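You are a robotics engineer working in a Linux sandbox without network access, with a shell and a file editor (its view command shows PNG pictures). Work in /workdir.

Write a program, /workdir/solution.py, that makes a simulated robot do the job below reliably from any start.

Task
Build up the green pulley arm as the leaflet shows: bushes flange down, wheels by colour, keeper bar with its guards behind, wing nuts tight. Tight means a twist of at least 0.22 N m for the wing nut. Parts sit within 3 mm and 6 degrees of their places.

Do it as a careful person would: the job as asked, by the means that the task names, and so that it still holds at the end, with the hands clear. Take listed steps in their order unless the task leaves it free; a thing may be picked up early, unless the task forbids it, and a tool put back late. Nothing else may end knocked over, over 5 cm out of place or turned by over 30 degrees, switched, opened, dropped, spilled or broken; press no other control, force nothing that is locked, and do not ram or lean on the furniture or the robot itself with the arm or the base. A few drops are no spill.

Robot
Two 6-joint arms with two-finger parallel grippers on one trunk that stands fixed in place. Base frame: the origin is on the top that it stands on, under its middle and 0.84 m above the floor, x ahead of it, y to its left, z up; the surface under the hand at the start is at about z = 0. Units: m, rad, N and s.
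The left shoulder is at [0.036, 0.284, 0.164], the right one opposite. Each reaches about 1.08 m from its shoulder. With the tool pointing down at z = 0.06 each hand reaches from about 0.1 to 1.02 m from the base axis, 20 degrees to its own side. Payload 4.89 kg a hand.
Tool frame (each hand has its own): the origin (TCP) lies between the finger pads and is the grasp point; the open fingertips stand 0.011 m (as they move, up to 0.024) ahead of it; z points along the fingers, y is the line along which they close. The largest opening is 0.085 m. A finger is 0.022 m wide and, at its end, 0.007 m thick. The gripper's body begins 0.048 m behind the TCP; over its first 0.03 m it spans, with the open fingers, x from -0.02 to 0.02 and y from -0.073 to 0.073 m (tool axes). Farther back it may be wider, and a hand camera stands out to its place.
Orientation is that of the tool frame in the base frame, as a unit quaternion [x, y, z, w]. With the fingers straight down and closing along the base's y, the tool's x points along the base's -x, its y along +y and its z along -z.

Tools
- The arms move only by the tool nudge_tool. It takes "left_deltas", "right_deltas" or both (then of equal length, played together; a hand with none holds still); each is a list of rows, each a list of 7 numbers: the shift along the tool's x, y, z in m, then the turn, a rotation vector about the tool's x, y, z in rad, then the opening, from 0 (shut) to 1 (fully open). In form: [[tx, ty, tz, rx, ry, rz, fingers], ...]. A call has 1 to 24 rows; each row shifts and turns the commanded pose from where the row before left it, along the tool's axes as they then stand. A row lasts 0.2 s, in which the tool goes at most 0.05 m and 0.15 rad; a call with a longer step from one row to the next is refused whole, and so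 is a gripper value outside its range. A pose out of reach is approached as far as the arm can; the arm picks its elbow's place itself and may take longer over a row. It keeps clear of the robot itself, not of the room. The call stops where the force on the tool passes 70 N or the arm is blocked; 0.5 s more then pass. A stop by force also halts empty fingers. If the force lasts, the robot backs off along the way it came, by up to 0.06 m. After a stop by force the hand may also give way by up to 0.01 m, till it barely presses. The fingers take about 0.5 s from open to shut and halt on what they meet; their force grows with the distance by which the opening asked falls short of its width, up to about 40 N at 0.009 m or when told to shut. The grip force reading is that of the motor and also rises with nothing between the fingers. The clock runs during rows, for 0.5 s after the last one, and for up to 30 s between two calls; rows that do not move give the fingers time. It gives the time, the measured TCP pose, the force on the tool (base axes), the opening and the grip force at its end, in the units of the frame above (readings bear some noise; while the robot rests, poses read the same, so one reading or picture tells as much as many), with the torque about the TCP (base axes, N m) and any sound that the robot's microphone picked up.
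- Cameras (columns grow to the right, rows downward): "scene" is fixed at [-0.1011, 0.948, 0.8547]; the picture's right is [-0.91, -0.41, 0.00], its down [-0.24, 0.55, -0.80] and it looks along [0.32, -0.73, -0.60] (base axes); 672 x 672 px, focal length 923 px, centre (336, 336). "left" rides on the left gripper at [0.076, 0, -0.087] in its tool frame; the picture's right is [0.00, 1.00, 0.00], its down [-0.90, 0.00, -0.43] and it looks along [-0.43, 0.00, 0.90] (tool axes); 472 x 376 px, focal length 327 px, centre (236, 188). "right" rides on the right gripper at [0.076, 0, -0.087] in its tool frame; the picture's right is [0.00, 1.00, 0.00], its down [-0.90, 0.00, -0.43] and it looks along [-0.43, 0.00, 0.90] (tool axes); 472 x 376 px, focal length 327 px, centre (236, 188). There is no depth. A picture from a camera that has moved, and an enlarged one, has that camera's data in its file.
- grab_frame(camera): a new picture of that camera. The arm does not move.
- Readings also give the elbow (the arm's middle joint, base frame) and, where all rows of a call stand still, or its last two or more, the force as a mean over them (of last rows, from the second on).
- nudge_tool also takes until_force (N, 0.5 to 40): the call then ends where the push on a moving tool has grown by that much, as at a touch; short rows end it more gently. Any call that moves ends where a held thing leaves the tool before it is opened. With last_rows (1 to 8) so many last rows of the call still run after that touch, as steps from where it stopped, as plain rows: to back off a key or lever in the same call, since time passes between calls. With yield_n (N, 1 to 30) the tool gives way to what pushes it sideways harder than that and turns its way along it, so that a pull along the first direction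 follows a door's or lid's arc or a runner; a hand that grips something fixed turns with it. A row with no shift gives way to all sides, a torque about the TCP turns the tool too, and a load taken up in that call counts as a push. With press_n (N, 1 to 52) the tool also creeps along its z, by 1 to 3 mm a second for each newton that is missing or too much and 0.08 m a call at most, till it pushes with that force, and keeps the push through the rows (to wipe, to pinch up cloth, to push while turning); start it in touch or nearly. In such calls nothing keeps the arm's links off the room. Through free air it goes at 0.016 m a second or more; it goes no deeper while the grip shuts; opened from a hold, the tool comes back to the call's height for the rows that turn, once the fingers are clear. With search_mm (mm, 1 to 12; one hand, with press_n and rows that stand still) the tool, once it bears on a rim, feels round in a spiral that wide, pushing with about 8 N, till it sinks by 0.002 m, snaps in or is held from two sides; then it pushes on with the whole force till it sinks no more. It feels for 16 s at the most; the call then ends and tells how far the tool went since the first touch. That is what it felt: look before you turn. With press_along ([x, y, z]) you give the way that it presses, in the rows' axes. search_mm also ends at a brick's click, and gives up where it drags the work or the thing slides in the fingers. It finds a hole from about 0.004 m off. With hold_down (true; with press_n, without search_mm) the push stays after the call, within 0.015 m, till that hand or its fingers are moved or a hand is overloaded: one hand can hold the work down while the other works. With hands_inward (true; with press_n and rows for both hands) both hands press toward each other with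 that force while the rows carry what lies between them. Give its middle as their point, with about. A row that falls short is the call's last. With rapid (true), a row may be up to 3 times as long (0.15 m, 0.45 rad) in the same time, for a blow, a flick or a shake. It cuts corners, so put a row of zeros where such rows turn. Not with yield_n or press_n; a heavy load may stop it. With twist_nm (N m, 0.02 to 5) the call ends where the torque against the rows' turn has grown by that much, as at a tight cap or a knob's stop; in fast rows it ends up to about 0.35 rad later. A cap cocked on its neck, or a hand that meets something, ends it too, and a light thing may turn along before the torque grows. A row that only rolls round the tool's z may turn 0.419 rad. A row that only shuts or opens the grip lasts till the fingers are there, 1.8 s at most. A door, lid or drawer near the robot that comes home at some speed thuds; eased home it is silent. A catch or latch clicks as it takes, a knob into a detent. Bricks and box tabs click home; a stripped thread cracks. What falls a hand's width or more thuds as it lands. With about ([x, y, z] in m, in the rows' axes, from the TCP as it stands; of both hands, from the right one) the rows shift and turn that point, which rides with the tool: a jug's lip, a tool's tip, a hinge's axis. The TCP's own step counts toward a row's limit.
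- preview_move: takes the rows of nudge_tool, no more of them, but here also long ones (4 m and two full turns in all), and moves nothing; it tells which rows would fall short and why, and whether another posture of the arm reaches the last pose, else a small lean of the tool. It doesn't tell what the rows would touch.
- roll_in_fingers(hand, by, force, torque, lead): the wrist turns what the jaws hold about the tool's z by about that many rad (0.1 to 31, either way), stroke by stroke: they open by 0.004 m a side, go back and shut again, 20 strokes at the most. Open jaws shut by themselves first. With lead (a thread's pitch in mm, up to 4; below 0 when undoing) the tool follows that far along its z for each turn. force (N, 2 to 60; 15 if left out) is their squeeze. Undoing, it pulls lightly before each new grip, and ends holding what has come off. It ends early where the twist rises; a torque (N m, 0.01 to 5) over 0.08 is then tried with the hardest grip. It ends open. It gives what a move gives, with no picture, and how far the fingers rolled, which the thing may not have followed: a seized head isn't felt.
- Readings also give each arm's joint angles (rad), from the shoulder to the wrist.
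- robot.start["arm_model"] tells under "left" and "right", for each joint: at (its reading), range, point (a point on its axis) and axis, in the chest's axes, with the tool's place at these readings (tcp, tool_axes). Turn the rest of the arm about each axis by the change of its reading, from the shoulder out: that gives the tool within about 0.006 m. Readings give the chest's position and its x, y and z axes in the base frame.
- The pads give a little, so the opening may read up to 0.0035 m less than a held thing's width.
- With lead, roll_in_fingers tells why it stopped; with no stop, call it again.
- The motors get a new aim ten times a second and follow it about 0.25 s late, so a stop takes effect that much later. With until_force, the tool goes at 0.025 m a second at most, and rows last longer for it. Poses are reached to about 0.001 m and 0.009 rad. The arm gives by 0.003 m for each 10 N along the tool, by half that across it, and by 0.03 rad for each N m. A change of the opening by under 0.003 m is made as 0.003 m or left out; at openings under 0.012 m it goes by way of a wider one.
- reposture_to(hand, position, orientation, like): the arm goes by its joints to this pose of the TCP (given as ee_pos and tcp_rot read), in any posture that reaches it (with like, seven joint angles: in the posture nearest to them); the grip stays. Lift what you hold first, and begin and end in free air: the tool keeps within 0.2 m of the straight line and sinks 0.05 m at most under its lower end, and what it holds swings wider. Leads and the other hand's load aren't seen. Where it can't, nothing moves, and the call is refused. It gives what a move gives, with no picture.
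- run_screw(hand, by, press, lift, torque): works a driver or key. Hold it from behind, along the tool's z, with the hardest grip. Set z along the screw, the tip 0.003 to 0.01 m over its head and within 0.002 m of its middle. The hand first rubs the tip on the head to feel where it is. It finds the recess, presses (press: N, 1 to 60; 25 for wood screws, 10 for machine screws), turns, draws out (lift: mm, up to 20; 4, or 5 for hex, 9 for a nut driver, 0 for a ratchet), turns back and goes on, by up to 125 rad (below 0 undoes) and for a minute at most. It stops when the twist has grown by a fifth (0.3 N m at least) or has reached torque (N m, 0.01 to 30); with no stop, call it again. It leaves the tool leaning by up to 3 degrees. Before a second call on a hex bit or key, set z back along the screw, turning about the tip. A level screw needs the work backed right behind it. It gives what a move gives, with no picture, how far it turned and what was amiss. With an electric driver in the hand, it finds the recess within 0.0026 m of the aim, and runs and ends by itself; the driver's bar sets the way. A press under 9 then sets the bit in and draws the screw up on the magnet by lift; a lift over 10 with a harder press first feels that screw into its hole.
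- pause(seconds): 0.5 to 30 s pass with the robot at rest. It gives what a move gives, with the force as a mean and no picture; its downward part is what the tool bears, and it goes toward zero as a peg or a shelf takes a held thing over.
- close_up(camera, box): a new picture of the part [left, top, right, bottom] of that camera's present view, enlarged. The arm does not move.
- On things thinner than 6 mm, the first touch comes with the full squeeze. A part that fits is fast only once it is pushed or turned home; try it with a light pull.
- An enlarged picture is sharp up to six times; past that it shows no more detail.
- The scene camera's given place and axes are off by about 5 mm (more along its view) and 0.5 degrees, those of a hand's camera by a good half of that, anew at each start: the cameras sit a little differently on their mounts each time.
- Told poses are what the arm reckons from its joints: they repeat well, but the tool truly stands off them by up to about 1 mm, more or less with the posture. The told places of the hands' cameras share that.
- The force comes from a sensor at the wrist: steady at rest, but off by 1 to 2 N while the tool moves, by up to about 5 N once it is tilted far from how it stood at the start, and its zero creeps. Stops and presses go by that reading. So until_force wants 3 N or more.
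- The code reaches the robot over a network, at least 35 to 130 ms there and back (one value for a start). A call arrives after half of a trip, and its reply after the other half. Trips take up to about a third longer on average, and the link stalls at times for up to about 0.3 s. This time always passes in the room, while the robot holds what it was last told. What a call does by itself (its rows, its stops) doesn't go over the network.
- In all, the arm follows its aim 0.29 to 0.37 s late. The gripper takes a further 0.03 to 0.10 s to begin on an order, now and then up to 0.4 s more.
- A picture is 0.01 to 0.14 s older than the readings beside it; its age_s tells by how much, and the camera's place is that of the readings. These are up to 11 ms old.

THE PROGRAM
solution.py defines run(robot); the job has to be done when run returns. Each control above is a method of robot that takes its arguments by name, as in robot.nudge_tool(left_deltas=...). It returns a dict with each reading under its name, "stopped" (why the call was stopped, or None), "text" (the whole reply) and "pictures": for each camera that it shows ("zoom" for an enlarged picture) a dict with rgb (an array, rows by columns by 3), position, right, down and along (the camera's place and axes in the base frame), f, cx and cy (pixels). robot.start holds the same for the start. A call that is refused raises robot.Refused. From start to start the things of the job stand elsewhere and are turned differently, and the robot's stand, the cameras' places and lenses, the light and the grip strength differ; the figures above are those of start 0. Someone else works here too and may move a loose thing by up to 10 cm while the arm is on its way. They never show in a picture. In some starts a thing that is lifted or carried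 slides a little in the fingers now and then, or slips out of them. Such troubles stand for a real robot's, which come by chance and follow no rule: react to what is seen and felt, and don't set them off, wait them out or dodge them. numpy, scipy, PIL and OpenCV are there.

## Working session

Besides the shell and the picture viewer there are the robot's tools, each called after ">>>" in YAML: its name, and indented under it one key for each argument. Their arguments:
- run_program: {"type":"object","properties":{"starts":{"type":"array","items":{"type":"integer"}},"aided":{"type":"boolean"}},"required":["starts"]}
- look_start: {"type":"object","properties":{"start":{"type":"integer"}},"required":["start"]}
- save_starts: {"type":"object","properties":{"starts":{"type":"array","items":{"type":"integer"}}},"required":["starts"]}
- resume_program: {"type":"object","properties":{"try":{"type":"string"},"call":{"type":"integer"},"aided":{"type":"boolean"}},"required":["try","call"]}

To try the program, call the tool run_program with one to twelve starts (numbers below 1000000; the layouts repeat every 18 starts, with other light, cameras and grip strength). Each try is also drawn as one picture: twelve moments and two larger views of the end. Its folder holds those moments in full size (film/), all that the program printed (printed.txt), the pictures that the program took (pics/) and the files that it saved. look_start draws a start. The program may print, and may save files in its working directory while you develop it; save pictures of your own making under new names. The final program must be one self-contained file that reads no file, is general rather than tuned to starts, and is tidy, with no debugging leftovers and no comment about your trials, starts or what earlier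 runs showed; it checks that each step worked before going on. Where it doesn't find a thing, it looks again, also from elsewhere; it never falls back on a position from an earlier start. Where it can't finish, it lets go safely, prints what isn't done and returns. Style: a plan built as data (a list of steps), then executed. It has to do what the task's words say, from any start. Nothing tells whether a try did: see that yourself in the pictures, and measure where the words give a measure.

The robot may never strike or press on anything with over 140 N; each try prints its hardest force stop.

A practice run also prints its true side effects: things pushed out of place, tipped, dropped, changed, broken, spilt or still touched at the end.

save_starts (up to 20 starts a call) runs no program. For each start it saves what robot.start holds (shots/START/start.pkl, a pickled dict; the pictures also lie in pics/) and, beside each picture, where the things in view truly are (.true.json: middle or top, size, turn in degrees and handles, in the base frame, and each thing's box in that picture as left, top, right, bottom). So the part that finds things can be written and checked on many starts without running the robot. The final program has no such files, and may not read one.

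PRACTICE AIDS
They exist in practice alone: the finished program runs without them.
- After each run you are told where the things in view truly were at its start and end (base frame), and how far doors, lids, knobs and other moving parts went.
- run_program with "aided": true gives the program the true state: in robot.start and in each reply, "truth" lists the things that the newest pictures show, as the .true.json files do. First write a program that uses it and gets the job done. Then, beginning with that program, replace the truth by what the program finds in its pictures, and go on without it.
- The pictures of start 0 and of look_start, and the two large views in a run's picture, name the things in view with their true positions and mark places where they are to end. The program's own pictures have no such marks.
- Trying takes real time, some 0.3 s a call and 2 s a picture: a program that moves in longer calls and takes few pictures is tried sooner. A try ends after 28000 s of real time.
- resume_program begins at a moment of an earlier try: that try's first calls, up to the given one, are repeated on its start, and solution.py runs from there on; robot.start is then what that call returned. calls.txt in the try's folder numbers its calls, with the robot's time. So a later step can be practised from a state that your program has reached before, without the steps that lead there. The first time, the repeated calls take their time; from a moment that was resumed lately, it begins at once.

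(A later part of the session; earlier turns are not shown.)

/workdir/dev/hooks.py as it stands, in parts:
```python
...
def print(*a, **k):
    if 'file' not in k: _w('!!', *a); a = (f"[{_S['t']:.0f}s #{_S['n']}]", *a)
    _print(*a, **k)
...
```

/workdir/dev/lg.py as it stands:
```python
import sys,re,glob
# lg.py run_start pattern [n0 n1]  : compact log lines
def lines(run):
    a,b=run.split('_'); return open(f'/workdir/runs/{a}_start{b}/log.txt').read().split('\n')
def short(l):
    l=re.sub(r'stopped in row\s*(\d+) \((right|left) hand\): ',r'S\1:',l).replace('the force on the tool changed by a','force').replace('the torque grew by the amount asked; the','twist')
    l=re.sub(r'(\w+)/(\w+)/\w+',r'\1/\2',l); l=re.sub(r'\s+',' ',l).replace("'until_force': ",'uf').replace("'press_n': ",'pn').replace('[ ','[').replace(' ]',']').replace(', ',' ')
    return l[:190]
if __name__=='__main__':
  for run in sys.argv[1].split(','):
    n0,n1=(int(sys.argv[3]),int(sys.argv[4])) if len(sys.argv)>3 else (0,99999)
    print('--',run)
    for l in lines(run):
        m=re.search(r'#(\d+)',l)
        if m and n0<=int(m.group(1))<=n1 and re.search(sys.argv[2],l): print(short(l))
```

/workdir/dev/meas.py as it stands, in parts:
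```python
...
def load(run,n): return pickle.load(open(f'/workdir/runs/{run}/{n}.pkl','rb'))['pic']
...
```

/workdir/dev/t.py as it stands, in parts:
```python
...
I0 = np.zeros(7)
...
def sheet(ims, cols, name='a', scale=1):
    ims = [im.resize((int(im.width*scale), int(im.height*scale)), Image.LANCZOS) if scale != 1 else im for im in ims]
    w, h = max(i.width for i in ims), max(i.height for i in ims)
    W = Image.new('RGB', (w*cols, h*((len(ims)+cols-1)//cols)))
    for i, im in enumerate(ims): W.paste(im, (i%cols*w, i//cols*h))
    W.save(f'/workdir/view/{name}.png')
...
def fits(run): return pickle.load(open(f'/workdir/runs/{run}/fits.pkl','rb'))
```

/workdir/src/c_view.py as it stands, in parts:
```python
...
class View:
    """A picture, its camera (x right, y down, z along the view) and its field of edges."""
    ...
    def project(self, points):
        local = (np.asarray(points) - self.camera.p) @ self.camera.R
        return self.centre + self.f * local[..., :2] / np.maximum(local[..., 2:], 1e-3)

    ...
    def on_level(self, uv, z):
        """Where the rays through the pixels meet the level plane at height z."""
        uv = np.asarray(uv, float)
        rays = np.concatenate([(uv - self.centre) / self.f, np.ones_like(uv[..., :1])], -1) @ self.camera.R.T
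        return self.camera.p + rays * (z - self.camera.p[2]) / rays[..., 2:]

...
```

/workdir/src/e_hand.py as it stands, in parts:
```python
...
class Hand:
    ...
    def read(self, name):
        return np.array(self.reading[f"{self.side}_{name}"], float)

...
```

View /workdir/view/a.png

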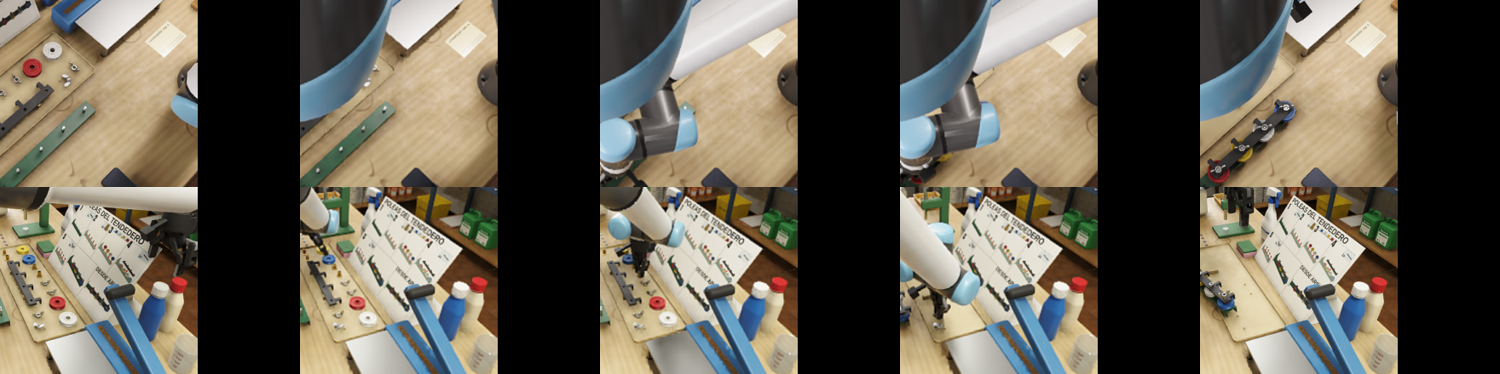

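```bash
cd /workdir && python3 dev/lg.py 020_1 'move/travel p \[3[05-6]\d\.?\d? +\S+ +4[45]' | cut -c1-100; cat dev/t.py; ls runs/020_start1/pics | grep -v json | grep -v zoom | tr '\n' ' '; sed -n 1,12p runs/020_start1/calls.txt | cut -c1-200
```

```text
-- 020_1
import sys, pickle, glob, time
for _f in sorted(glob.glob('/workdir/src/[a-z]_*.py')): exec(compile(open(_f).read(), _f, 'exec'))
from PIL import Image, ImageDraw
np.set_printoptions(suppress=True, linewidth=200, precision=3)
I0 = np.zeros(7)
CAL = pickle.load(open('/workdir/dev/cal.pkl','rb'))
S12 = [0,2,4,5,7,8,11,12,13,14,15,16]
def L(run, n): return pickle.load(open(f'/workdir/runs/{run}/{n}.pkl', 'rb'))
def tru(d, name): return [t for t in d['truth'] if name in t['name']]
def draw(view, items=(), text='', k=1, screens=()):
    im = Image.fromarray(view.rgb.astype(np.uint8)); im = im.resize((im.width*k, im.height*k), Image.BICUBIC); D = ImageDraw.Draw(im)
    for model, pose in items:
        for u, v in view.project(model.edges(pose, view.camera.p, screens)[0]) * k:
            D.rectangle([u-.5, v-.5, u+.5, v+.5], fill=(255, 0, 255))
    D.text((3, 3), text, fill=(0, 255, 255), stroke_width=1, stroke_fill=(0,0,0)); return im
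def sheet(ims, cols, name='a', scale=1):
    ims = [im.resize((int(im.width*scale), int(im.height*scale)), Image.LANCZOS) if scale != 1 else im for im in ims]
    w, h = max(i.width for i in ims), max(i.height for i in ims)
    W = Image.new('RGB', (w*cols, h*((len(ims)+cols-1)//cols)))
    for i, im in enumerate(ims): W.paste(im, (i%cols*w, i//cols*h))
    W.save(f'/workdir/view/{name}.png')
import json, os
def pic(run, n):
    calls=[l.split() for l in open(f'/workdir/runs/{run}/calls.txt')]
    ks=[int(c[0]) for c in calls if c[-1] in('grab_frame','close_up')]
    fs=[f for f in sorted(glob.glob(f'/workdir/runs/{run}/pics/*.png'),key=lambda f:int(os.path.basename(f).split('_')[0])) if not os.path.basename(f).startswith('000')]
    f=fs[ks.index(n)]
    j=json.load(open(f[:-4]+'.json')); j['rgb']=np.array(Image.open(f).convert('RGB')); return j
def fits(run): return pickle.load(open(f'/workdir/runs/{run}/fits.pkl','rb'))
000_left.png 000_right.png 000_scene.png 006_right.png 013_right.png 037_right.png 040_right.png 173_right.png 348_right.png 350_right.png 353_right.png 362_right.png 372_right.png 374_right.png 1 2.2 s nudge_tool
2 5.7 s nudge_tool
3 7.2 s nudge_tool
4 10.2 s nudge_tool
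5 10.3 s grab_frame
6 13.3 s nudge_tool
7 13.5 s close_up
8 13.6 s close_up
9 13.8 s close_up
10 16.4 s nudge_tool
11 16.5 s grab_frame
12 16.8 s close_up
```

```bash
cd /workdir && python3 - <<'E'
exec(open('/workdir/dev/t.py').read())
ims=[]
for n in ('000_right','006_right','013_right','037_right','040_right','173_right','348_right','350_right','374_right'):
    im=Image.open(f'runs/020_start1/pics/{n}.png').convert('RGB'); j=json.load(open(f'runs/020_start1/pics/{n}.json'))
    ImageDraw.Draw(im).text((3,3),f"{n} {np.round(j['position'],3)}",fill=(255,0,255)); ims.append(im)
sheet(ims,3,scale=0.9)
E
```

```text
(no output)
```

View /workdir/view/a.png

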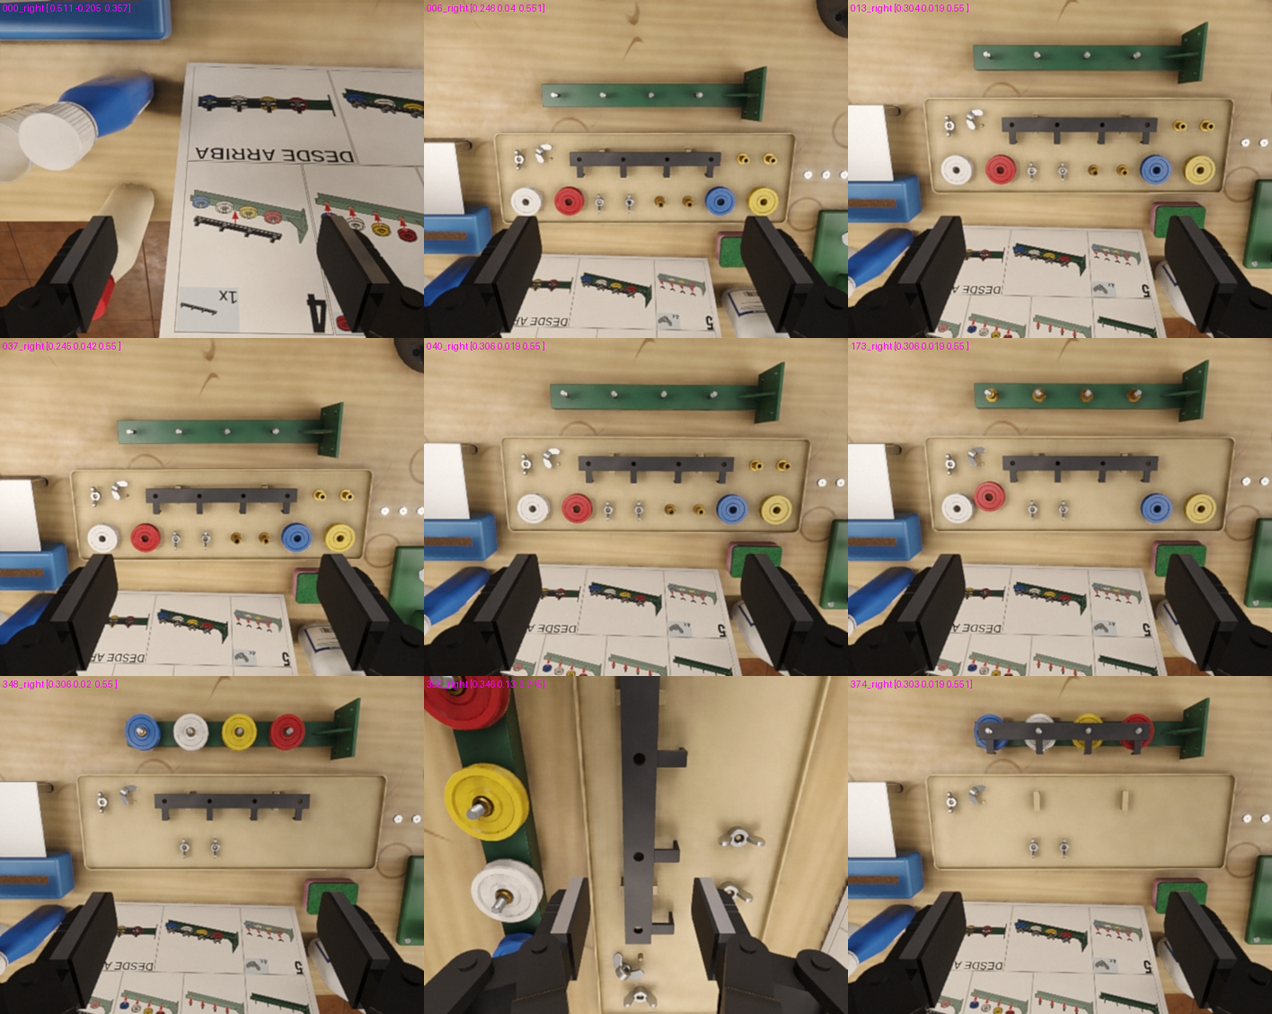

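```bash
cd /workdir && python3 - <<'E'
exec(open('/workdir/dev/t.py').read())
ims=[]
for run in ('020_start0','020_start1','020_start4'):
    fs=sorted(f for f in glob.glob(f'runs/{run}/pics/*_right.png') if '000_' not in f)
    fs=[f for f in fs if json.load(open(f[:-4]+'.json'))['position'][2]>0.5]
    for f in (fs[0],fs[-1]):
        j=json.load(open(f[:-4]+'.json')); j['rgb']=np.array(Image.open(f).convert('RGB')); v=View(j,I0)
        im=Image.fromarray(j['rgb']); D=ImageDraw.Draw(im)
        for x in (0.5,0.55):
            a,b=v.project([[x,-0.3,0.005],[x,0.3,0.005]]); D.line([*a,*b],fill=(255,0,255))
        D.text((3,3),f,fill=(255,0,255)); ims.append(im.crop((0,150,472,376)))
sheet(ims,2)
E
```

```text
(no output)
```

View /workdir/view/a.png

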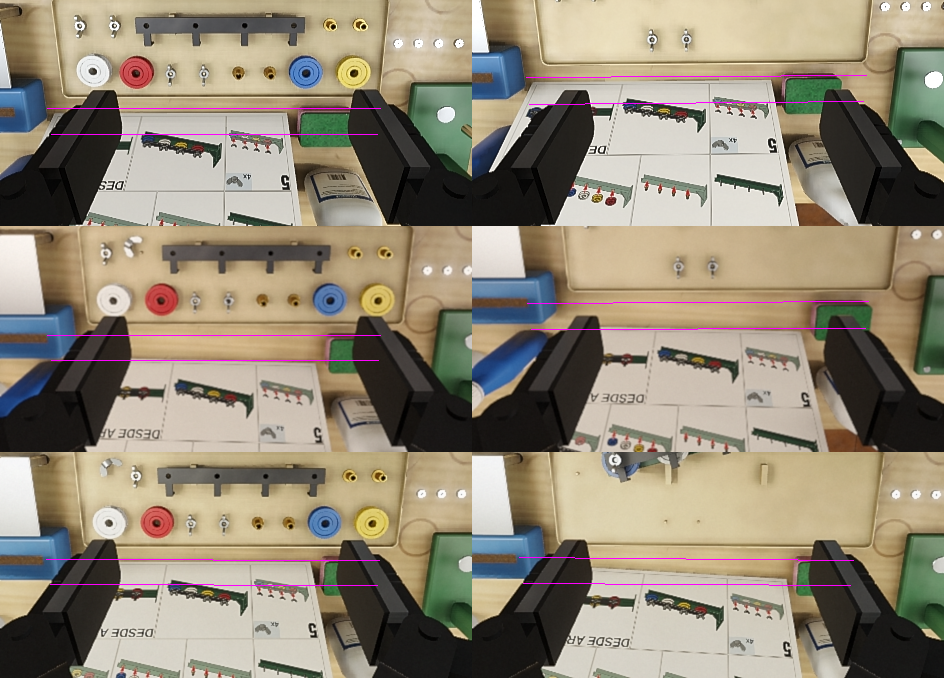

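```bash
cd /workdir && python3 - <<'E'
exec(open('/workdir/dev/t.py').read())
f='runs/020_start1/pics/000_right.png'
j=json.load(open(f[:-4]+'.json')); j['rgb']=np.array(Image.open(f).convert('RGB')); v=View(j,I0)
print(v.on_level([[208,69],[470,76]],0.005))
E
grep -h "wind_tight" runs/020_*/log.txt | awk '{for(i=1;i<=NF;i++) if($i=="Tz") t=$(i+1); n=substr($2,2); if(n!=p+1) printf "\n%s:",$2; printf " %s",t; p=n}'; echo; python3 dev/lg.py 020_0 'press_home' | cut -c1-130 | head -24
```

```text
[[ 0.545 -0.234  0.005]
 [ 0.553  0.035  0.005]]

#404: 0.01 0.06 0.1 0.16 0.21 0.27 0.31 0.38 0.48
#475: 0.06 0.07 0.13 0.14 0.22 0.29 0.29 0.34 0.51 0.59
#549: 0.07 -0.01 0.07 0.16 0.23 0.29 0.37 0.46 0.44
#622: 0.01 0.06 0.06 0.05 0.11 0.19 0.26 0.35 0.41 0.53
#398: 0.27 0.37 0.41 0.46
#483: 0.26 0.33 0.37 0.25 0.26 0.17 0.13 0.11 -0.01 -0.04 -0.03 0.19 0.36 0.4 0.57
#562: 0.2 0.3 0.37 0.39 0.48
#630: -0.04 0.02 0.25 0.6 0.52
#392: 0.14 0.14 0.08 0.06 0.01 0.07 0.2 0.26 0.3 0.38 0.44 0.54
#467: 0.03 -0.01 0.16 0.46 0.46
#536: 0.21 0.32 0.38 0.49 0.37 0.54 0.61
#604: 0.01 0.02 0.08 0.19 0.18 0.31 0.36 0.43 0.51
#395: 0.28 0.23 0.2 0.11 0.1 0.04 -0.02 0.03 0.15 0.36 0.38 0.55
#469: 0.19 0.29 0.29 0.23 0.23 0.18 0.1 0.06 -0.01 -0.02 0.05 0.21 0.39 0.43
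#545: 0.04 0.05 0.12 0.18 0.23 0.3 0.38 0.47
#638: 0.22 0.24 0.22 0.23 0.21 0.14 0.08 0.0 -0.02 -0.01 0.17 0.34 0.43 0.51
#421: 0.2 0.38 0.45 0.54
#487: 0.04 0.06 0.08 0.12 0.17 0.24 0.28 0.34 0.43 0.48
#581: 0.04 0.04 0.03 0.14 0.21 0.25 0.29 0.41 0.47
#399: 0.06 0.1 0.12 0.19 0.21 0.31 0.36 0.45 0.53
#470: 0.02 -0.04 0.1 0.32 0.59 0.57
#540: 0.22 0.31 0.37 0.55 0.58
#629: 0.23 0.3 0.46 0.35 0.54 0.58
-- 020_0
 224.9 #172 move/travel p [230.6 93.7 125.2] ln [-0.2 -0.1] yw 0.2 j 1.00 F [0.7 0.4 0.3] Tz 0.02 w 29.6 
 226.0 #173 move/align p [231.6 93.3 98.7] ln [0.3 0.1] yw -0.3 j 1.00 F [0.5 0.2 0.6] Tz 0.04 w 29.6 
 227.2 #174 move/align p [230.5 93.1 95.7] ln [-0.2 0.3] yw 0.3 j 0.99 F [0.5 0.4 0.6] Tz 0.02 w 29.6 
 228.4 #175 move/align p [231.4 93.2 93.5] ln [0. -0.2] yw 0.3 j 0.99 F [0.2 0.5 0.0] Tz 0.01 w 29.6 
 229.5 #176 move/align p [231.4 93.2 93.5] ln [0. -0.2] yw 0.3 j 0.99 F [0.4 0.2 -0.1] Tz 0.01 w 29.6 
 230.7 #177 move/align p [230.5 92.9 93.6] ln [-0.1 0.3] yw -0.2 j 1.00 F [0.5 0.3 0.1] Tz 0.01 w 29.6 
 233.0 #178 feel/press_home {uf5} p [230.6 92.8 80.8] ln [-0.1 0.3] yw -0.2 j 1.00 F [0.7 0.4 1.1] Tz 0.03 w 29.9 S8:forces much a
 234.5 #179 press_home/fit_part p [230.7 93. 80.7] ln [-0.1 0.3] yw -0.2 j 1.00 F [-0.8 -1.7 10.4] Tz 0.02 w 29.9 
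 236.1 #180 press_home/fit_part p [230.9 93.6 79.4] ln [-0.1 0.3] yw -0.2 j 1.00 F [-1.5 -2.6 15.6] Tz 0.03 w 30.3 
 238.3 #181 press_home/fit_part p [230.5 93.9 77.8] ln [0.5 0.3] yw -0.2 j 1.00 F [-0.7 -3.0 22.0] Tz 0.03 w 27.5 
 239.8 #182 press_home/fit_part p [230.6 93.9 77.3] ln [0.5 0.3] yw -0.2 j 1.00 F [-2.4 -2.5 29.2] Tz 0.04 w 27.5 
 241.4 #183 press_home/fit_part p [230.8 93.9 73.6] ln [0.5 0.3] yw -0.2 j 1.00 F [-2.9 -3.3 29.9] Tz 0.01 w 27.5 
 243.0 #184 press_home/fit_part p [231. 94.1 69.6] ln [0.5 0.3] yw -0.2 j 1.00 F [-3.0 -3.1 30.3] Tz 0.01 w 27.5 
 244.5 #185 press_home/fit_part p [230.8 94.1 66.6] ln [0.5 0.2] yw -0.2 j 1.00 F [-3.3 -4.1 34.1] Tz 0.03 w 27.5 
 245.6 #186 move/rise p [230.2 92.9 110.4] ln [0.2 0.5] yw -0.2 j 1.00 F [0.7 0.1 0.3] Tz 0.01 w 29.9 S2:the held thing left the t
 246.6 #187 move/rise p [230.9 94.1 125.4] ln [0.3 0.1] yw -0.2 j 1.00 F [0.8 0.4 0.1] Tz 0.0 w 29.9 
 282.4 #215 move/travel p [231.5 13. 125.1] ln [0.2 -0.1] yw -0.3 j 0.91 F [0.9 0.2 -0.5] Tz 0.01 w 29.6 
 283.6 #216 move/align p [231.2 13.5 98.3] ln [-0. 0.1] yw 0.3 j 0.90 F [0.5 0.4 0.3] Tz 0.03 w 29.6 
 284.8 #217 move/align p [231.2 13.5 96.5] ln [-0. 0.1] yw 0.3 j 0.90 F [0.6 -0.1 0.2] Tz 0.03 w 29.6 
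 285.9 #218 move/align p [231.1 13.3 93.3] ln [0. 0.1] yw -0.1 j 0.90 F [0.6 0.3 -0.3] Tz 0.02 w 29.6 
 288.6 #219 feel/press_home {uf5} p [231.9 13.1 75.2] ln [0. 0.1] yw -0.1 j 0.90 F [0.6 0.8 1.2] Tz 0.01 w 29.9 S10:forces much as
 290.2 #220 press_home/fit_part p [231.9 13.1 75.1] ln [-0. -0.1] yw -0.1 j 0.90 F [1.0 -0.1 10.4] Tz 0.02 w 29.9 
 291.7 #221 press_home/fit_part p [231.8 13.5 74.9] ln [-0.1 -0.2] yw -0.1 j 0.91 F [-0.8 -2.1 21.0] Tz -0.01 w 30.9 
```

```bash
cd /workdir && python3 - <<'E'
import pickle,glob,numpy as np,re
np.set_printoptions(suppress=True,precision=2,linewidth=200)
for run in sorted(glob.glob('runs/020_*')):
    F=pickle.load(open(run+'/fits.pkl','rb'))
    by={}
    for f in F:
        if f[0]>633 and run.endswith('4') and not run.endswith('14'): continue
        by.setdefault((f[7].split('/')[0] if not f[7].startswith('recognise/') else f[7].split('/')[1],f[1]),{}).setdefault(f[0],[]).append(f[4])
    print(run)
    for k,v in by.items():
        if k[0] in('survey','find_part','measure_held','seen_on_stud','measure_stud'):
            s=sorted(round(max(x),2) for x in v.values()); print('  ',k, s if k[0]=='survey' else (s[:2],s[len(s)//2]))
E
python3 dev/lg.py 020_0,020_1,020_4,020_8,020_11,020_14 'HELD' | awk '{$1="";$3="";printf "%s;",$0} /^--/{print ""}' | cut -c1-900
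```

```text
runs/020_start0
   ('survey', 'WHEEL') [0.78, 0.88, 0.93, 0.93]
   ('find_part', 'WHEEL') ([0.88, 0.95], 0.96)
   ('survey', 'BUSH') [0.85, 0.85, 0.85, 0.86, 0.88]
   ('find_part', 'BUSH') ([0.84, 0.85], 0.85)
   ('seen_on_stud', 'BUSH') ([0.07, 0.84], 0.88)
   ('measure_stud', 'STUD_END') ([0.75, 0.85], 0.88)
   ('measure_held', 'BUSH') ([0.74, 0.76], 0.77)
   ('measure_held', 'WHEEL') ([0.61, 0.73], 0.74)
   ('seen_on_stud', 'WHEEL') ([0.83, 0.83], 0.91)
   ('measure_held', 'BAR') ([0.79], 0.79)
   ('seen_on_stud', 'BAR') ([0.67], 0.67)
   ('survey', 'NUT') [0.66, 0.68, 0.71, 0.73]
   ('find_part', 'NUT') ([0.71, 0.73], 0.74)
   ('measure_held', 'NUT') ([0.85, 0.85], 0.85)
   ('seen_on_stud', 'NUT') ([0.74, 0.75], 0.76)
runs/020_start1
   ('survey', 'WHEEL') [0.72, 0.74, 0.86, 0.86, 0.91, 0.92, 0.92, 0.94]
   ('find_part', 'WHEEL') ([0.73, 0.9], 0.92)
   ('survey', 'BUSH') [0.83, 0.83, 0.83, 0.84]
   ('find_part', 'BUSH') ([0.77, 0.79], 0.81)
   ('measure_stud', 'STUD_END') ([0.81, 0.82], 0.86)
   ('measure_held', 'BUSH') ([0.69, 0.72], 0.75)
   ('seen_on_stud', 'BUSH') ([0.78, 0.78], 0.79)
   ('seen_on_stud', 'WHEEL') ([0.1, 0.73], 0.85)
   ('measure_held', 'WHEEL') ([0.6, 0.66], 0.69)
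   ('measure_held', 'BAR') ([0.69], 0.69)
   ('seen_on_stud', 'BAR') ([0.61], 0.61)
   ('survey', 'NUT') [0.21, 0.65, 0.69, 0.7, 0.78]
   ('find_part', 'NUT') ([0.67, 0.72], 0.73)
   ('measure_held', 'NUT') ([0.81, 0.81], 0.82)
   ('seen_on_stud', 'NUT') ([0.67, 0.69], 0.69)
runs/020_start11
   ('survey', 'WHEEL') [0.52, 0.88, 0.91, 0.92]
   ('find_part', 'WHEEL') ([0.71, 0.83], 0.87)
   ('survey', 'BUSH') [0.76, 0.79, 0.81, 0.85]
   ('find_part', 'BUSH') ([0.76, 0.77], 0.77)
   ('measure_stud', 'STUD_END') ([0.72, 0.76], 0.82)
   ('measure_held', 'BUSH') ([0.62, 0.62], 0.64)
   ('seen_on_stud', 'BUSH') ([0.73, 0.76], 0.77)
   ('measure_held', 'WHEEL') ([0.56, 0.59], 0.59)
   ('seen_on_stud', 'WHEEL') ([0.66, 0.7], 0.79)
   ('measure_held', 'BAR') ([0.7], 0.7)
   ('seen_on_stud', 'BAR') ([0.55], 0.55)
   ('survey', 'NUT') [0.21, 0.22, 0.23, 0.31, 0.66, 0.67, 0.67, 0.68]
   ('find_part', 'NUT') ([0.71, 0.74], 0.75)
   ('measure_held', 'NUT') ([0.71, 0.77], 0.8)
   ('seen_on_stud', 'NUT') ([0.66, 0.68], 0.69)
runs/020_start14
   ('survey', 'WHEEL') [0.81, 0.86, 0.92, 0.93]
   ('find_part', 'WHEEL') ([0.85, 0.96], 0.96)
   ('survey', 'BUSH') [0.78, 0.83, 0.84, 0.88, 0.88]
   ('find_part', 'BUSH') ([0.78, 0.8], 0.81)
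   ('measure_stud', 'STUD_END') ([0.81, 0.82], 0.9)
   ('measure_held', 'BUSH') ([0.74, 0.74], 0.77)
   ('seen_on_stud', 'BUSH') ([0.12, 0.81], 0.81)
   ('measure_held', 'WHEEL') ([0.64, 0.68], 0.68)
   ('seen_on_stud', 'WHEEL') ([0.76, 0.76], 0.87)
   ('measure_held', 'BAR') ([0.75], 0.75)
   ('seen_on_stud', 'BAR') ([0.66], 0.66)
   ('survey', 'NUT') [0.35, 0.68, 0.68, 0.73, 0.78]
   ('find_part', 'NUT') ([0.67, 0.71], 0.71)
   ('measure_held', 'NUT') ([0.83, 0.83], 0.84)
   ('seen_on_stud', 'NUT') ([0.68, 0.71], 0.75)
runs/020_start4
   ('survey', 'WHEEL') [0.75, 0.75, 0.88, 0.88, 0.91, 0.92, 0.93, 0.94]
   ('find_part', 'WHEEL') ([0.78, 0.92], 0.94)
   ('survey', 'BUSH') [0.78, 0.81, 0.85, 0.87]
   ('find_part', 'BUSH') ([0.81, 0.82], 0.84)
   ('measure_stud', 'STUD_END') ([0.12, 0.8], 0.88)
   ('measure_held', 'BUSH') ([0.71, 0.75], 0.75)
   ('seen_on_stud', 'BUSH') ([0.78, 0.81], 0.81)
   ('seen_on_stud', 'WHEEL') ([0.09, 0.72], 0.85)
   ('measure_held', 'WHEEL') ([0.63, 0.7], 0.71)
   ('measure_held', 'BAR') ([0.81], 0.81)
   ('seen_on_stud', 'BAR') ([0.65], 0.65)
   ('survey', 'NUT') [0.22, 0.23, 0.29, 0.68, 0.71, 0.73, 0.75]
   ('find_part', 'NUT') ([0.7, 0.7], 0.72)
   ('measure_held', 'NUT') ([0.79, 0.81], 0.81)
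   ('seen_on_stud', 'NUT') ([0.68, 0.72], 0.72)
runs/020_start8
   ('survey', 'WHEEL') [0.78, 0.78, 0.9, 0.91, 0.93, 0.93, 0.93]
   ('find_part', 'WHEEL') ([0.46, 0.49], 0.8)
   ('survey', 'BUSH') [0.81, 0.85, 0.86, 0.86]
   ('find_part', 'BUSH') ([0.8, 0.81], 0.84)
   ('measure_stud', 'STUD_END') ([0.66, 0.75], 0.84)
   ('measure_held', 'BUSH') ([0.63, 0.67], 0.68)
   ('seen_on_stud', 'BUSH') ([0.75, 0.79], 0.8)
   ('measure_held', 'WHEEL') ([0.53, 0.56], 0.59)
   ('seen_on_stud', 'WHEEL') ([0.76, 0.77], 0.88)
   ('measure_held', 'BAR') ([0.71], 0.71)
   ('seen_on_stud', 'BAR') ([0.65], 0.65)
   ('survey', 'NUT') [0.38, 0.66, 0.67, 0.73, 0.74]
   ('find_part', 'NUT') ([0.69, 0.69], 0.74)
   ('measure_held', 'NUT') ([0.82, 0.83], 0.83)
   ('seen_on_stud', 'NUT') ([0.69, 0.7], 0.72)
 020_0 ; #58  [-0.5 0.7 32.1] [-0.6 -0.7]; #83  [-0.6 0.5 32.2] [-0.3 -0.7]; #106  [-0.4 0.6 31.4] [-0.5 -0.7]; #134  [-0. 0.3 30.9] [0. -0.3]; #159  [-0.3 -0. 22.8] [-0.6 -0.2]; #202  [0.6 0.4 21.7] [-0.8 -0.1]; #241  [-0.2 0. 23.3] [-0.3 -0.4]; #283  [0.1 0.4 22.] [-0.2 -0.6]; #325  [0.1 -0.1 24.2] [0.1 1.7]; #356  [1.2 0.7 26.1] [-1.2 -0.6]; #429  [-0.2 0.2 26.] [-0.7 -0.5]; #501  [0.1 0.1 26.2] [-1. -0.3]; #574  [0.2 0.4 26.2] [-1.2 -0.3]; 020_1 ; #50  [-0.4 -0.6 31.7] [0.2 0.8]; #75  [-0.5 -0.6 31.5] [-0.2 0.9]; #100  [-0.1 -0.5 32.1] [-0. 0.8]; #125  [-0.7 -0.4 31.7] [0.1 0.5]; #164  [0.4 -0.5 22.2] [-0.3 0.]; #206  [0. -0.4 22.6] [-0.6 0.1]; #242  [0.2 -0.3 22.] [-0.6 -0.]; #280  [0.8 0.1 22.6] [-0.1 -0.2]; #321  [1.1 0.7 21.8] [0.2 2.3]; #351  [1.6 -0.3 26.6] [-0.8 0.4]; #437  [0.5 -0.3 26.1] [-0.8 0.1]; #514  [0.5 -0.2 26.4] [-0.9 -0.]; #583  [0.4 -0.6 26.2] [-0.8 0.2]; 020_4 ; 
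```

```bash
cd /workdir && python3 dev/lg.py 020_4,020_8,020_11,020_14 'HELD' | sed 's/.*HELD//' | tr '\n' ';' | sed 's/--/\n/g'; echo; python3 dev/lg.py 020_8 'FIT recognise/(find_part|survey) WHEEL|STEP fit the wheel' | cut -c1-120; python3 dev/lg.py 020_11 'FIT recognise/(find_part|survey) WHEEL' 0 60| cut -c1-120
```

```text
 020_4; [-1. -1. 32.3] [0.1 0.8]; [-0.7 -1. 32.4] [-0.1 0.9]; [-0.7 -0.7 31.9] [-0.1 1.]; [-0.4 -1.3 32.] [-0.3 1.1]; [-0.3 -1. 31.9] [0.2 0.9]; [1.1 -0.9 21.5] [-0.5 -0.1]; [0.9 -0.3 22.7] [-0.3 0.3]; [-0.3 -0.5 22.8] [-0.8 -0.1]; [0.8 -0.4 21.7] [-0.3 -0.1]; [-0.4 0.1 24.3] [-0.1 0.9]; [1.4 -0.6 26.4] [-1.2 0.2]; [0.8 -0.4 27.] [-1.3 0.2]; [0.6 -0.5 25.5] [-1.2 0.1]; [0.9 -0.7 26.6] [-0.8 0.1];
 020_8; [-0.2 -0.4 31.9] [0.5 0.9]; [-0.5 -0.8 32.3] [-0.1 0.6]; [-0.6 -0.7 30.9] [-0. 0.9]; [-0.8 -0.8 31.7] [0.6 0.7]; [0.6 -0.4 21.2] [-0.4 -0.4]; [-0.7 -0.4 22.] [-0.7 0.2]; [-0.1 -0.4 22.3] [-0.1 -0.2]; [0.2 -0.8 22.7] [-0.5 -0.2]; [-0.1 -0.3 23.4] [-0.2 1.9]; [1. -0.7 26.2] [-1.2 -0.2]; [0.1 -0.7 26.8] [-0.7 0.2]; [0.6 -0.4 27.] [-1.3 -0.1]; [1.2 -0.7 25.3] [-1.3 0.3];
 020_11; [-0.5 0.1 32.1] [-0.3 -0.2]; [-1.3 -0.3 32.2] [0.2 0.4]; [-0.1 -0.7 31.3] [0.1 0.5]; [-0.7 -0.2 31.4] [0.6 0.4]; [-0.2 -0.3 22.3] [-0.3 -0.7]; [-0.1 -0.2 22.1] [-0.5 -0.1]; [-0.4 -0.4 22.1] [-0.3 -0.3]; [-0.4 -0.2 23.] [-0.3 -0.2]; [0.3 0.2 22.5] [0.4 2.6]; [-0.3 -0.3 25.4] [-0.6 -0.]; [0.7 -0.5 26.2] [-0.8 1.]; [0. -0.4 25.6] [-1. 0.1]; [0.6 -0.1 26.4] [-0.8 -0.];
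 020_14; [-0.3 0.9 31.9] [0.1 -0.5]; [-0.3 1. 31.8] [0.3 -0.8]; [-0.4 1.2 32.1] [0.3 -0.6]; [-1.1 1. 31.4] [0.5 -0.8]; [0.2 0.3 21.4] [-0.4 0.3]; [1.5 0.5 22.7] [-0.4 -0.]; [-0.1 0.8 22.9] [-0.9 -0.1]; [0.2 0.8 22.2] [-0.5 0.]; [0.3 -0.3 23.9] [0.1 1.7]; [0.5 0.5 25.8] [-1. 0.1]; [-0.6 0.6 27.3] [-1. -0.]; [0.9 0.7 26.2] [-1.1 -0.2]; [1. 0.6 25.4] [-0.8 -0.1];
-- 020_8
 16.8 #12 FIT recognise/survey WHEEL 0.91 [376.9 235.9 11.3] tilt 0.0 hd -0.0
 16.8 #13 FIT recognise/survey WHEEL 0.93 [376.7 153.4 11.5] tilt 0.0 hd -0.4
 16.8 #14 FIT recognise/survey WHEEL 0.93 [375.9 -140.1 10.4] tilt 0.0 hd 0.1
 16.8 #15 FIT recognise/survey WHEEL 0.78 [375.8 -223. 9.5] tilt 0.0 hd 1.5
 20.2 #17 FIT recognise/find_part WHEEL 0.49 [375.1 152.4 6.4] tilt 0.0 hd -1.1
 20.2 #17 FIT recognise/find_part WHEEL 0.17 [386.8 155.1 30.8] tilt 88.9 hd 82.6
 22.2 #19 FIT recognise/find_part WHEEL 0.46 [375. 234. 5.3] tilt 0.0 hd 0.9
 22.2 #19 FIT recognise/find_part WHEEL 0.19 [386.8 237.1 31.2] tilt 89.7 hd 82.3
 25.6 #21 FIT recognise/find_part WHEEL 0.55 [375.2 -139.4 10.3] tilt 0.0 hd -0.7
 25.6 #21 FIT recognise/find_part WHEEL 0.19 [385.2 -137.6 30.7] tilt 91.9 hd 82.3
 175.7 #140 == STEP fit the wheel on stud 1
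 177.9 #142 FIT recognise/find_part WHEEL 0.93 [379.8 -141.2 3.6] tilt 0.0 hd -0.2
 225.9 #179 == STEP fit the wheel on stud 2
 229.0 #182 FIT recognise/survey WHEEL 0.90 [379.6 233.3 1.9] tilt 0.0 hd -0.0
 229.0 #183 FIT recognise/survey WHEEL 0.93 [379.6 151. 2.] tilt 0.0 hd -1.7
 229.0 #184 FIT recognise/survey WHEEL 0.78 [379.6 -223.5 2.4] tilt 0.0 hd 0.3
 232.5 #186 FIT recognise/find_part WHEEL 0.96 [379.5 233. 3.5] tilt 0.0 hd -0.1
 279.3 #223 == STEP fit the wheel on stud 3
 281.9 #225 FIT recognise/find_part WHEEL 0.80 [379.7 -223.1 4.1] tilt 0.0 hd -0.7
 330.1 #264 == STEP fit the wheel on stud 4
 332.7 #266 FIT recognise/find_part WHEEL 0.98 [379.5 151. 3.8] tilt 0.0 hd -0.6
-- 020_11
 15.5 #12 FIT recognise/survey WHEEL 0.92 [431.4 105. 3.5] tilt 0.0 hd 0.5
 15.5 #13 FIT recognise/survey WHEEL 0.91 [431.2 187.3 3.5] tilt 0.0 hd -0.0
 15.5 #14 FIT recognise/survey WHEEL 0.88 [431.9 -187.7 2.7] tilt 0.0 hd 0.3
 15.5 #15 FIT recognise/survey WHEEL 0.52 [431.9 -269.5 3.2] tilt 0.0 hd 0.1
 15.5 #15 FIT recognise/survey WHEEL 0.25 [436.9 -272.3 31.] tilt 92.4 hd 55.9
 19.0 #17 FIT recognise/find_part WHEEL 0.88 [431.1 103.8 4.5] tilt 0.0 hd 0.2
```

```bash
cd /workdir && python3 dev/lg.py 020_4 'feel|HELD|STUD_END|seen_on|align' 95 124 | cut -c1-150; python3 dev/lg.py 020_0,020_14 '.' 36 44 | cut -c1-130 | head -16
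```

```text
-- 020_4
 132.7 #99 FIT measure_stud/hold_over STUD_END 0.88 [231. -17.2 62.] tilt 0.0 hd 0.0
 132.7 #100 HELD [-0.7 -0.7 31.9] [-0.1 1.]
 135.3 #102 move/align p [230.3 -17.3 102.] ln [0.8 -0.1] yw 0.2 j 0.85 F [0.1 -0.3 0.2] Tz 0.01 w 13.6 
 136.5 #103 move/align p [230.4 -17.4 99.8] ln [0.9 0.5] yw -0.3 j 0.85 F [-0.3 0.1 0.4] Tz 0.01 w 13.6 
 137.7 #104 move/align p [230.6 -16.7 96.6] ln [1.3 -0.3] yw 0.2 j 0.85 F [-0.2 0.3 -0.4] Tz 0.0 w 13.6 
 138.9 #105 move/align p [230.7 -16.5 96.6] ln [0.8 -0.2] yw -0.3 j 0.86 F [-0.1 1.3 -0.3] Tz 0.0 w 13.6 
 140.1 #106 move/align p [229.4 -17.3 97.6] ln [1. 0.2] yw 0.2 j 0.85 F [0.3 0.4 0.6] Tz 0.0 w 13.6 
 142.5 #107 feel/slide_on {uf5} p [229.4 -17.5 91.6] ln [1. 0.2] yw 0.2 j 0.85 F [0.0 0.4 1.1] Tz 0.0 w 13.6 S8:forces much as 
 143.9 #108 feel/slide_on {uf11} p [229.4 -17.5 91.6] ln [1. 0.2] yw 0.2 j 0.85 F [-0.7 0.5 1.3] Tz 0.01 w 13.6 S4:forces much as 
 146.3 #111 FIT measure_stud/hold_over STUD_END 0.93 [231.1 -17.5 62.] tilt 0.0 hd 0.0
 146.3 #112 HELD [-0.4 -1.3 32.] [-0.3 1.1]
 148.9 #114 move/align p [230.4 -16.9 102.4] ln [1.3 -0.6] yw -0.0 j 0.86 F [-0.8 -0.5 0.7] Tz 0.01 w 13.6 
 150.1 #115 move/align p [230.5 -16.7 99.1] ln [1.4 -0.1] yw -0.0 j 0.85 F [-0.4 0.3 0.6] Tz 0.01 w 13.6 
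 151.3 #116 move/align p [230.5 -16.8 97.3] ln [0.8 -0.5] yw -0.0 j 0.86 F [0.1 -0.7 -1.0] Tz 0.0 w 13.6 
 152.7 #117 move/align p [230.3 -17.4 96.9] ln [1.3 -0.] yw 0.0 j 0.85 F [0.2 0.6 -0.4] Tz 0.01 w 13.6 
 153.9 #118 move/align p [230.6 -16.5 96.9] ln [1.4 -0.1] yw -0.0 j 0.85 F [0.5 0.5 0.1] Tz 0.0 w 13.6 
 156.3 #119 feel/slide_on {uf5} p [230.8 -16.9 88.4] ln [1.1 -0.6] yw -0.1 j 0.86 F [1.3 -1.2 0.9] Tz 0.01 w 13.6 
 161.0 #120 feel/slide_on {uf11} p [230.9 -16.5 54.4] ln [0.9 -0.5] yw -0.1 j 0.86 F [0.6 0.1 0.6] Tz 0.01 w 13.6 S19:forces much as
 164.8 #123 move/travel p [271.3 -17.6 124.5] ln [0.2 0.1] yw -0.1 j 0.79 F [-0.7 -0.2 0.5] Tz 0.0 w 30.4 
 164.8 #124 FIT seen_on_stud/fit_part BUSH 0.81 [231. -16.8 23.7] tilt 0.1 hd 0.1
-- 020_0
 46.5 #36 FIT recognise/survey BUSH 0.85 [345.8 200.4 3.1] tilt 0.0 hd -0.7
 46.5 #37 FIT recognise/survey BUSH 0.88 [345.9 250.4 3.] tilt 0.0 hd -1.1
 50.4 #38 move/travel p [385.6 200.8 125.6] ln [0. -0.1] yw 0.0 j 0.90 F [0.2 -0.3 0.2] Tz 0.02 w 29.9 
 50.4 #39 FIT recognise/find_part BUSH 0.85 [346.4 200. 3.8] tilt 0.0 hd 1.1
 50.4 #39 YAW 15
 51.9 #40 move/travel p [346.3 199.9 125.] ln [-0. 0.2] yw 15.3 j 0.67 F [0.2 -0.4 0.1] Tz 0.0 w 29.9 
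 53.5 #41 move/take p [346.5 200.3 74.9] ln [0.2 -0.3] yw 14.8 j 0.68 F [0.2 0.0 0.4] Tz 0.02 w 29.9 
 53.5 #42 FIT take/fetch BUSH 0.02 [348.6 195. 3.8] tilt 0.0 hd 1.1
 53.5 #42 !! fit the bush on stud 1: the bush is no longer where it was
 54.8 #43 move/rise p [347.2 200.4 125.8] ln [0.2 -0.3] yw 14.8 j 0.68 F [0.3 0.0 0.2] Tz -0.01 w 29.9 
 54.8 #43 == STEP fit the bush on stud 1
 56.5 #44 move/travel p [270.8 93.3 124.4] ln [-0. 0.1] yw 0.1 j 0.94 F [0.3 0.2 0.0] Tz 0.01 w 29.9 
-- 020_14
 43.0 #36 FIT recognise/survey BUSH 0.88 [347.9 290.2 1.9] tilt 0.0 hd 0.2
 43.0 #37 FIT recognise/survey BUSH 0.88 [347.9 340.4 1.5] tilt 0.0 hd 0.8
```

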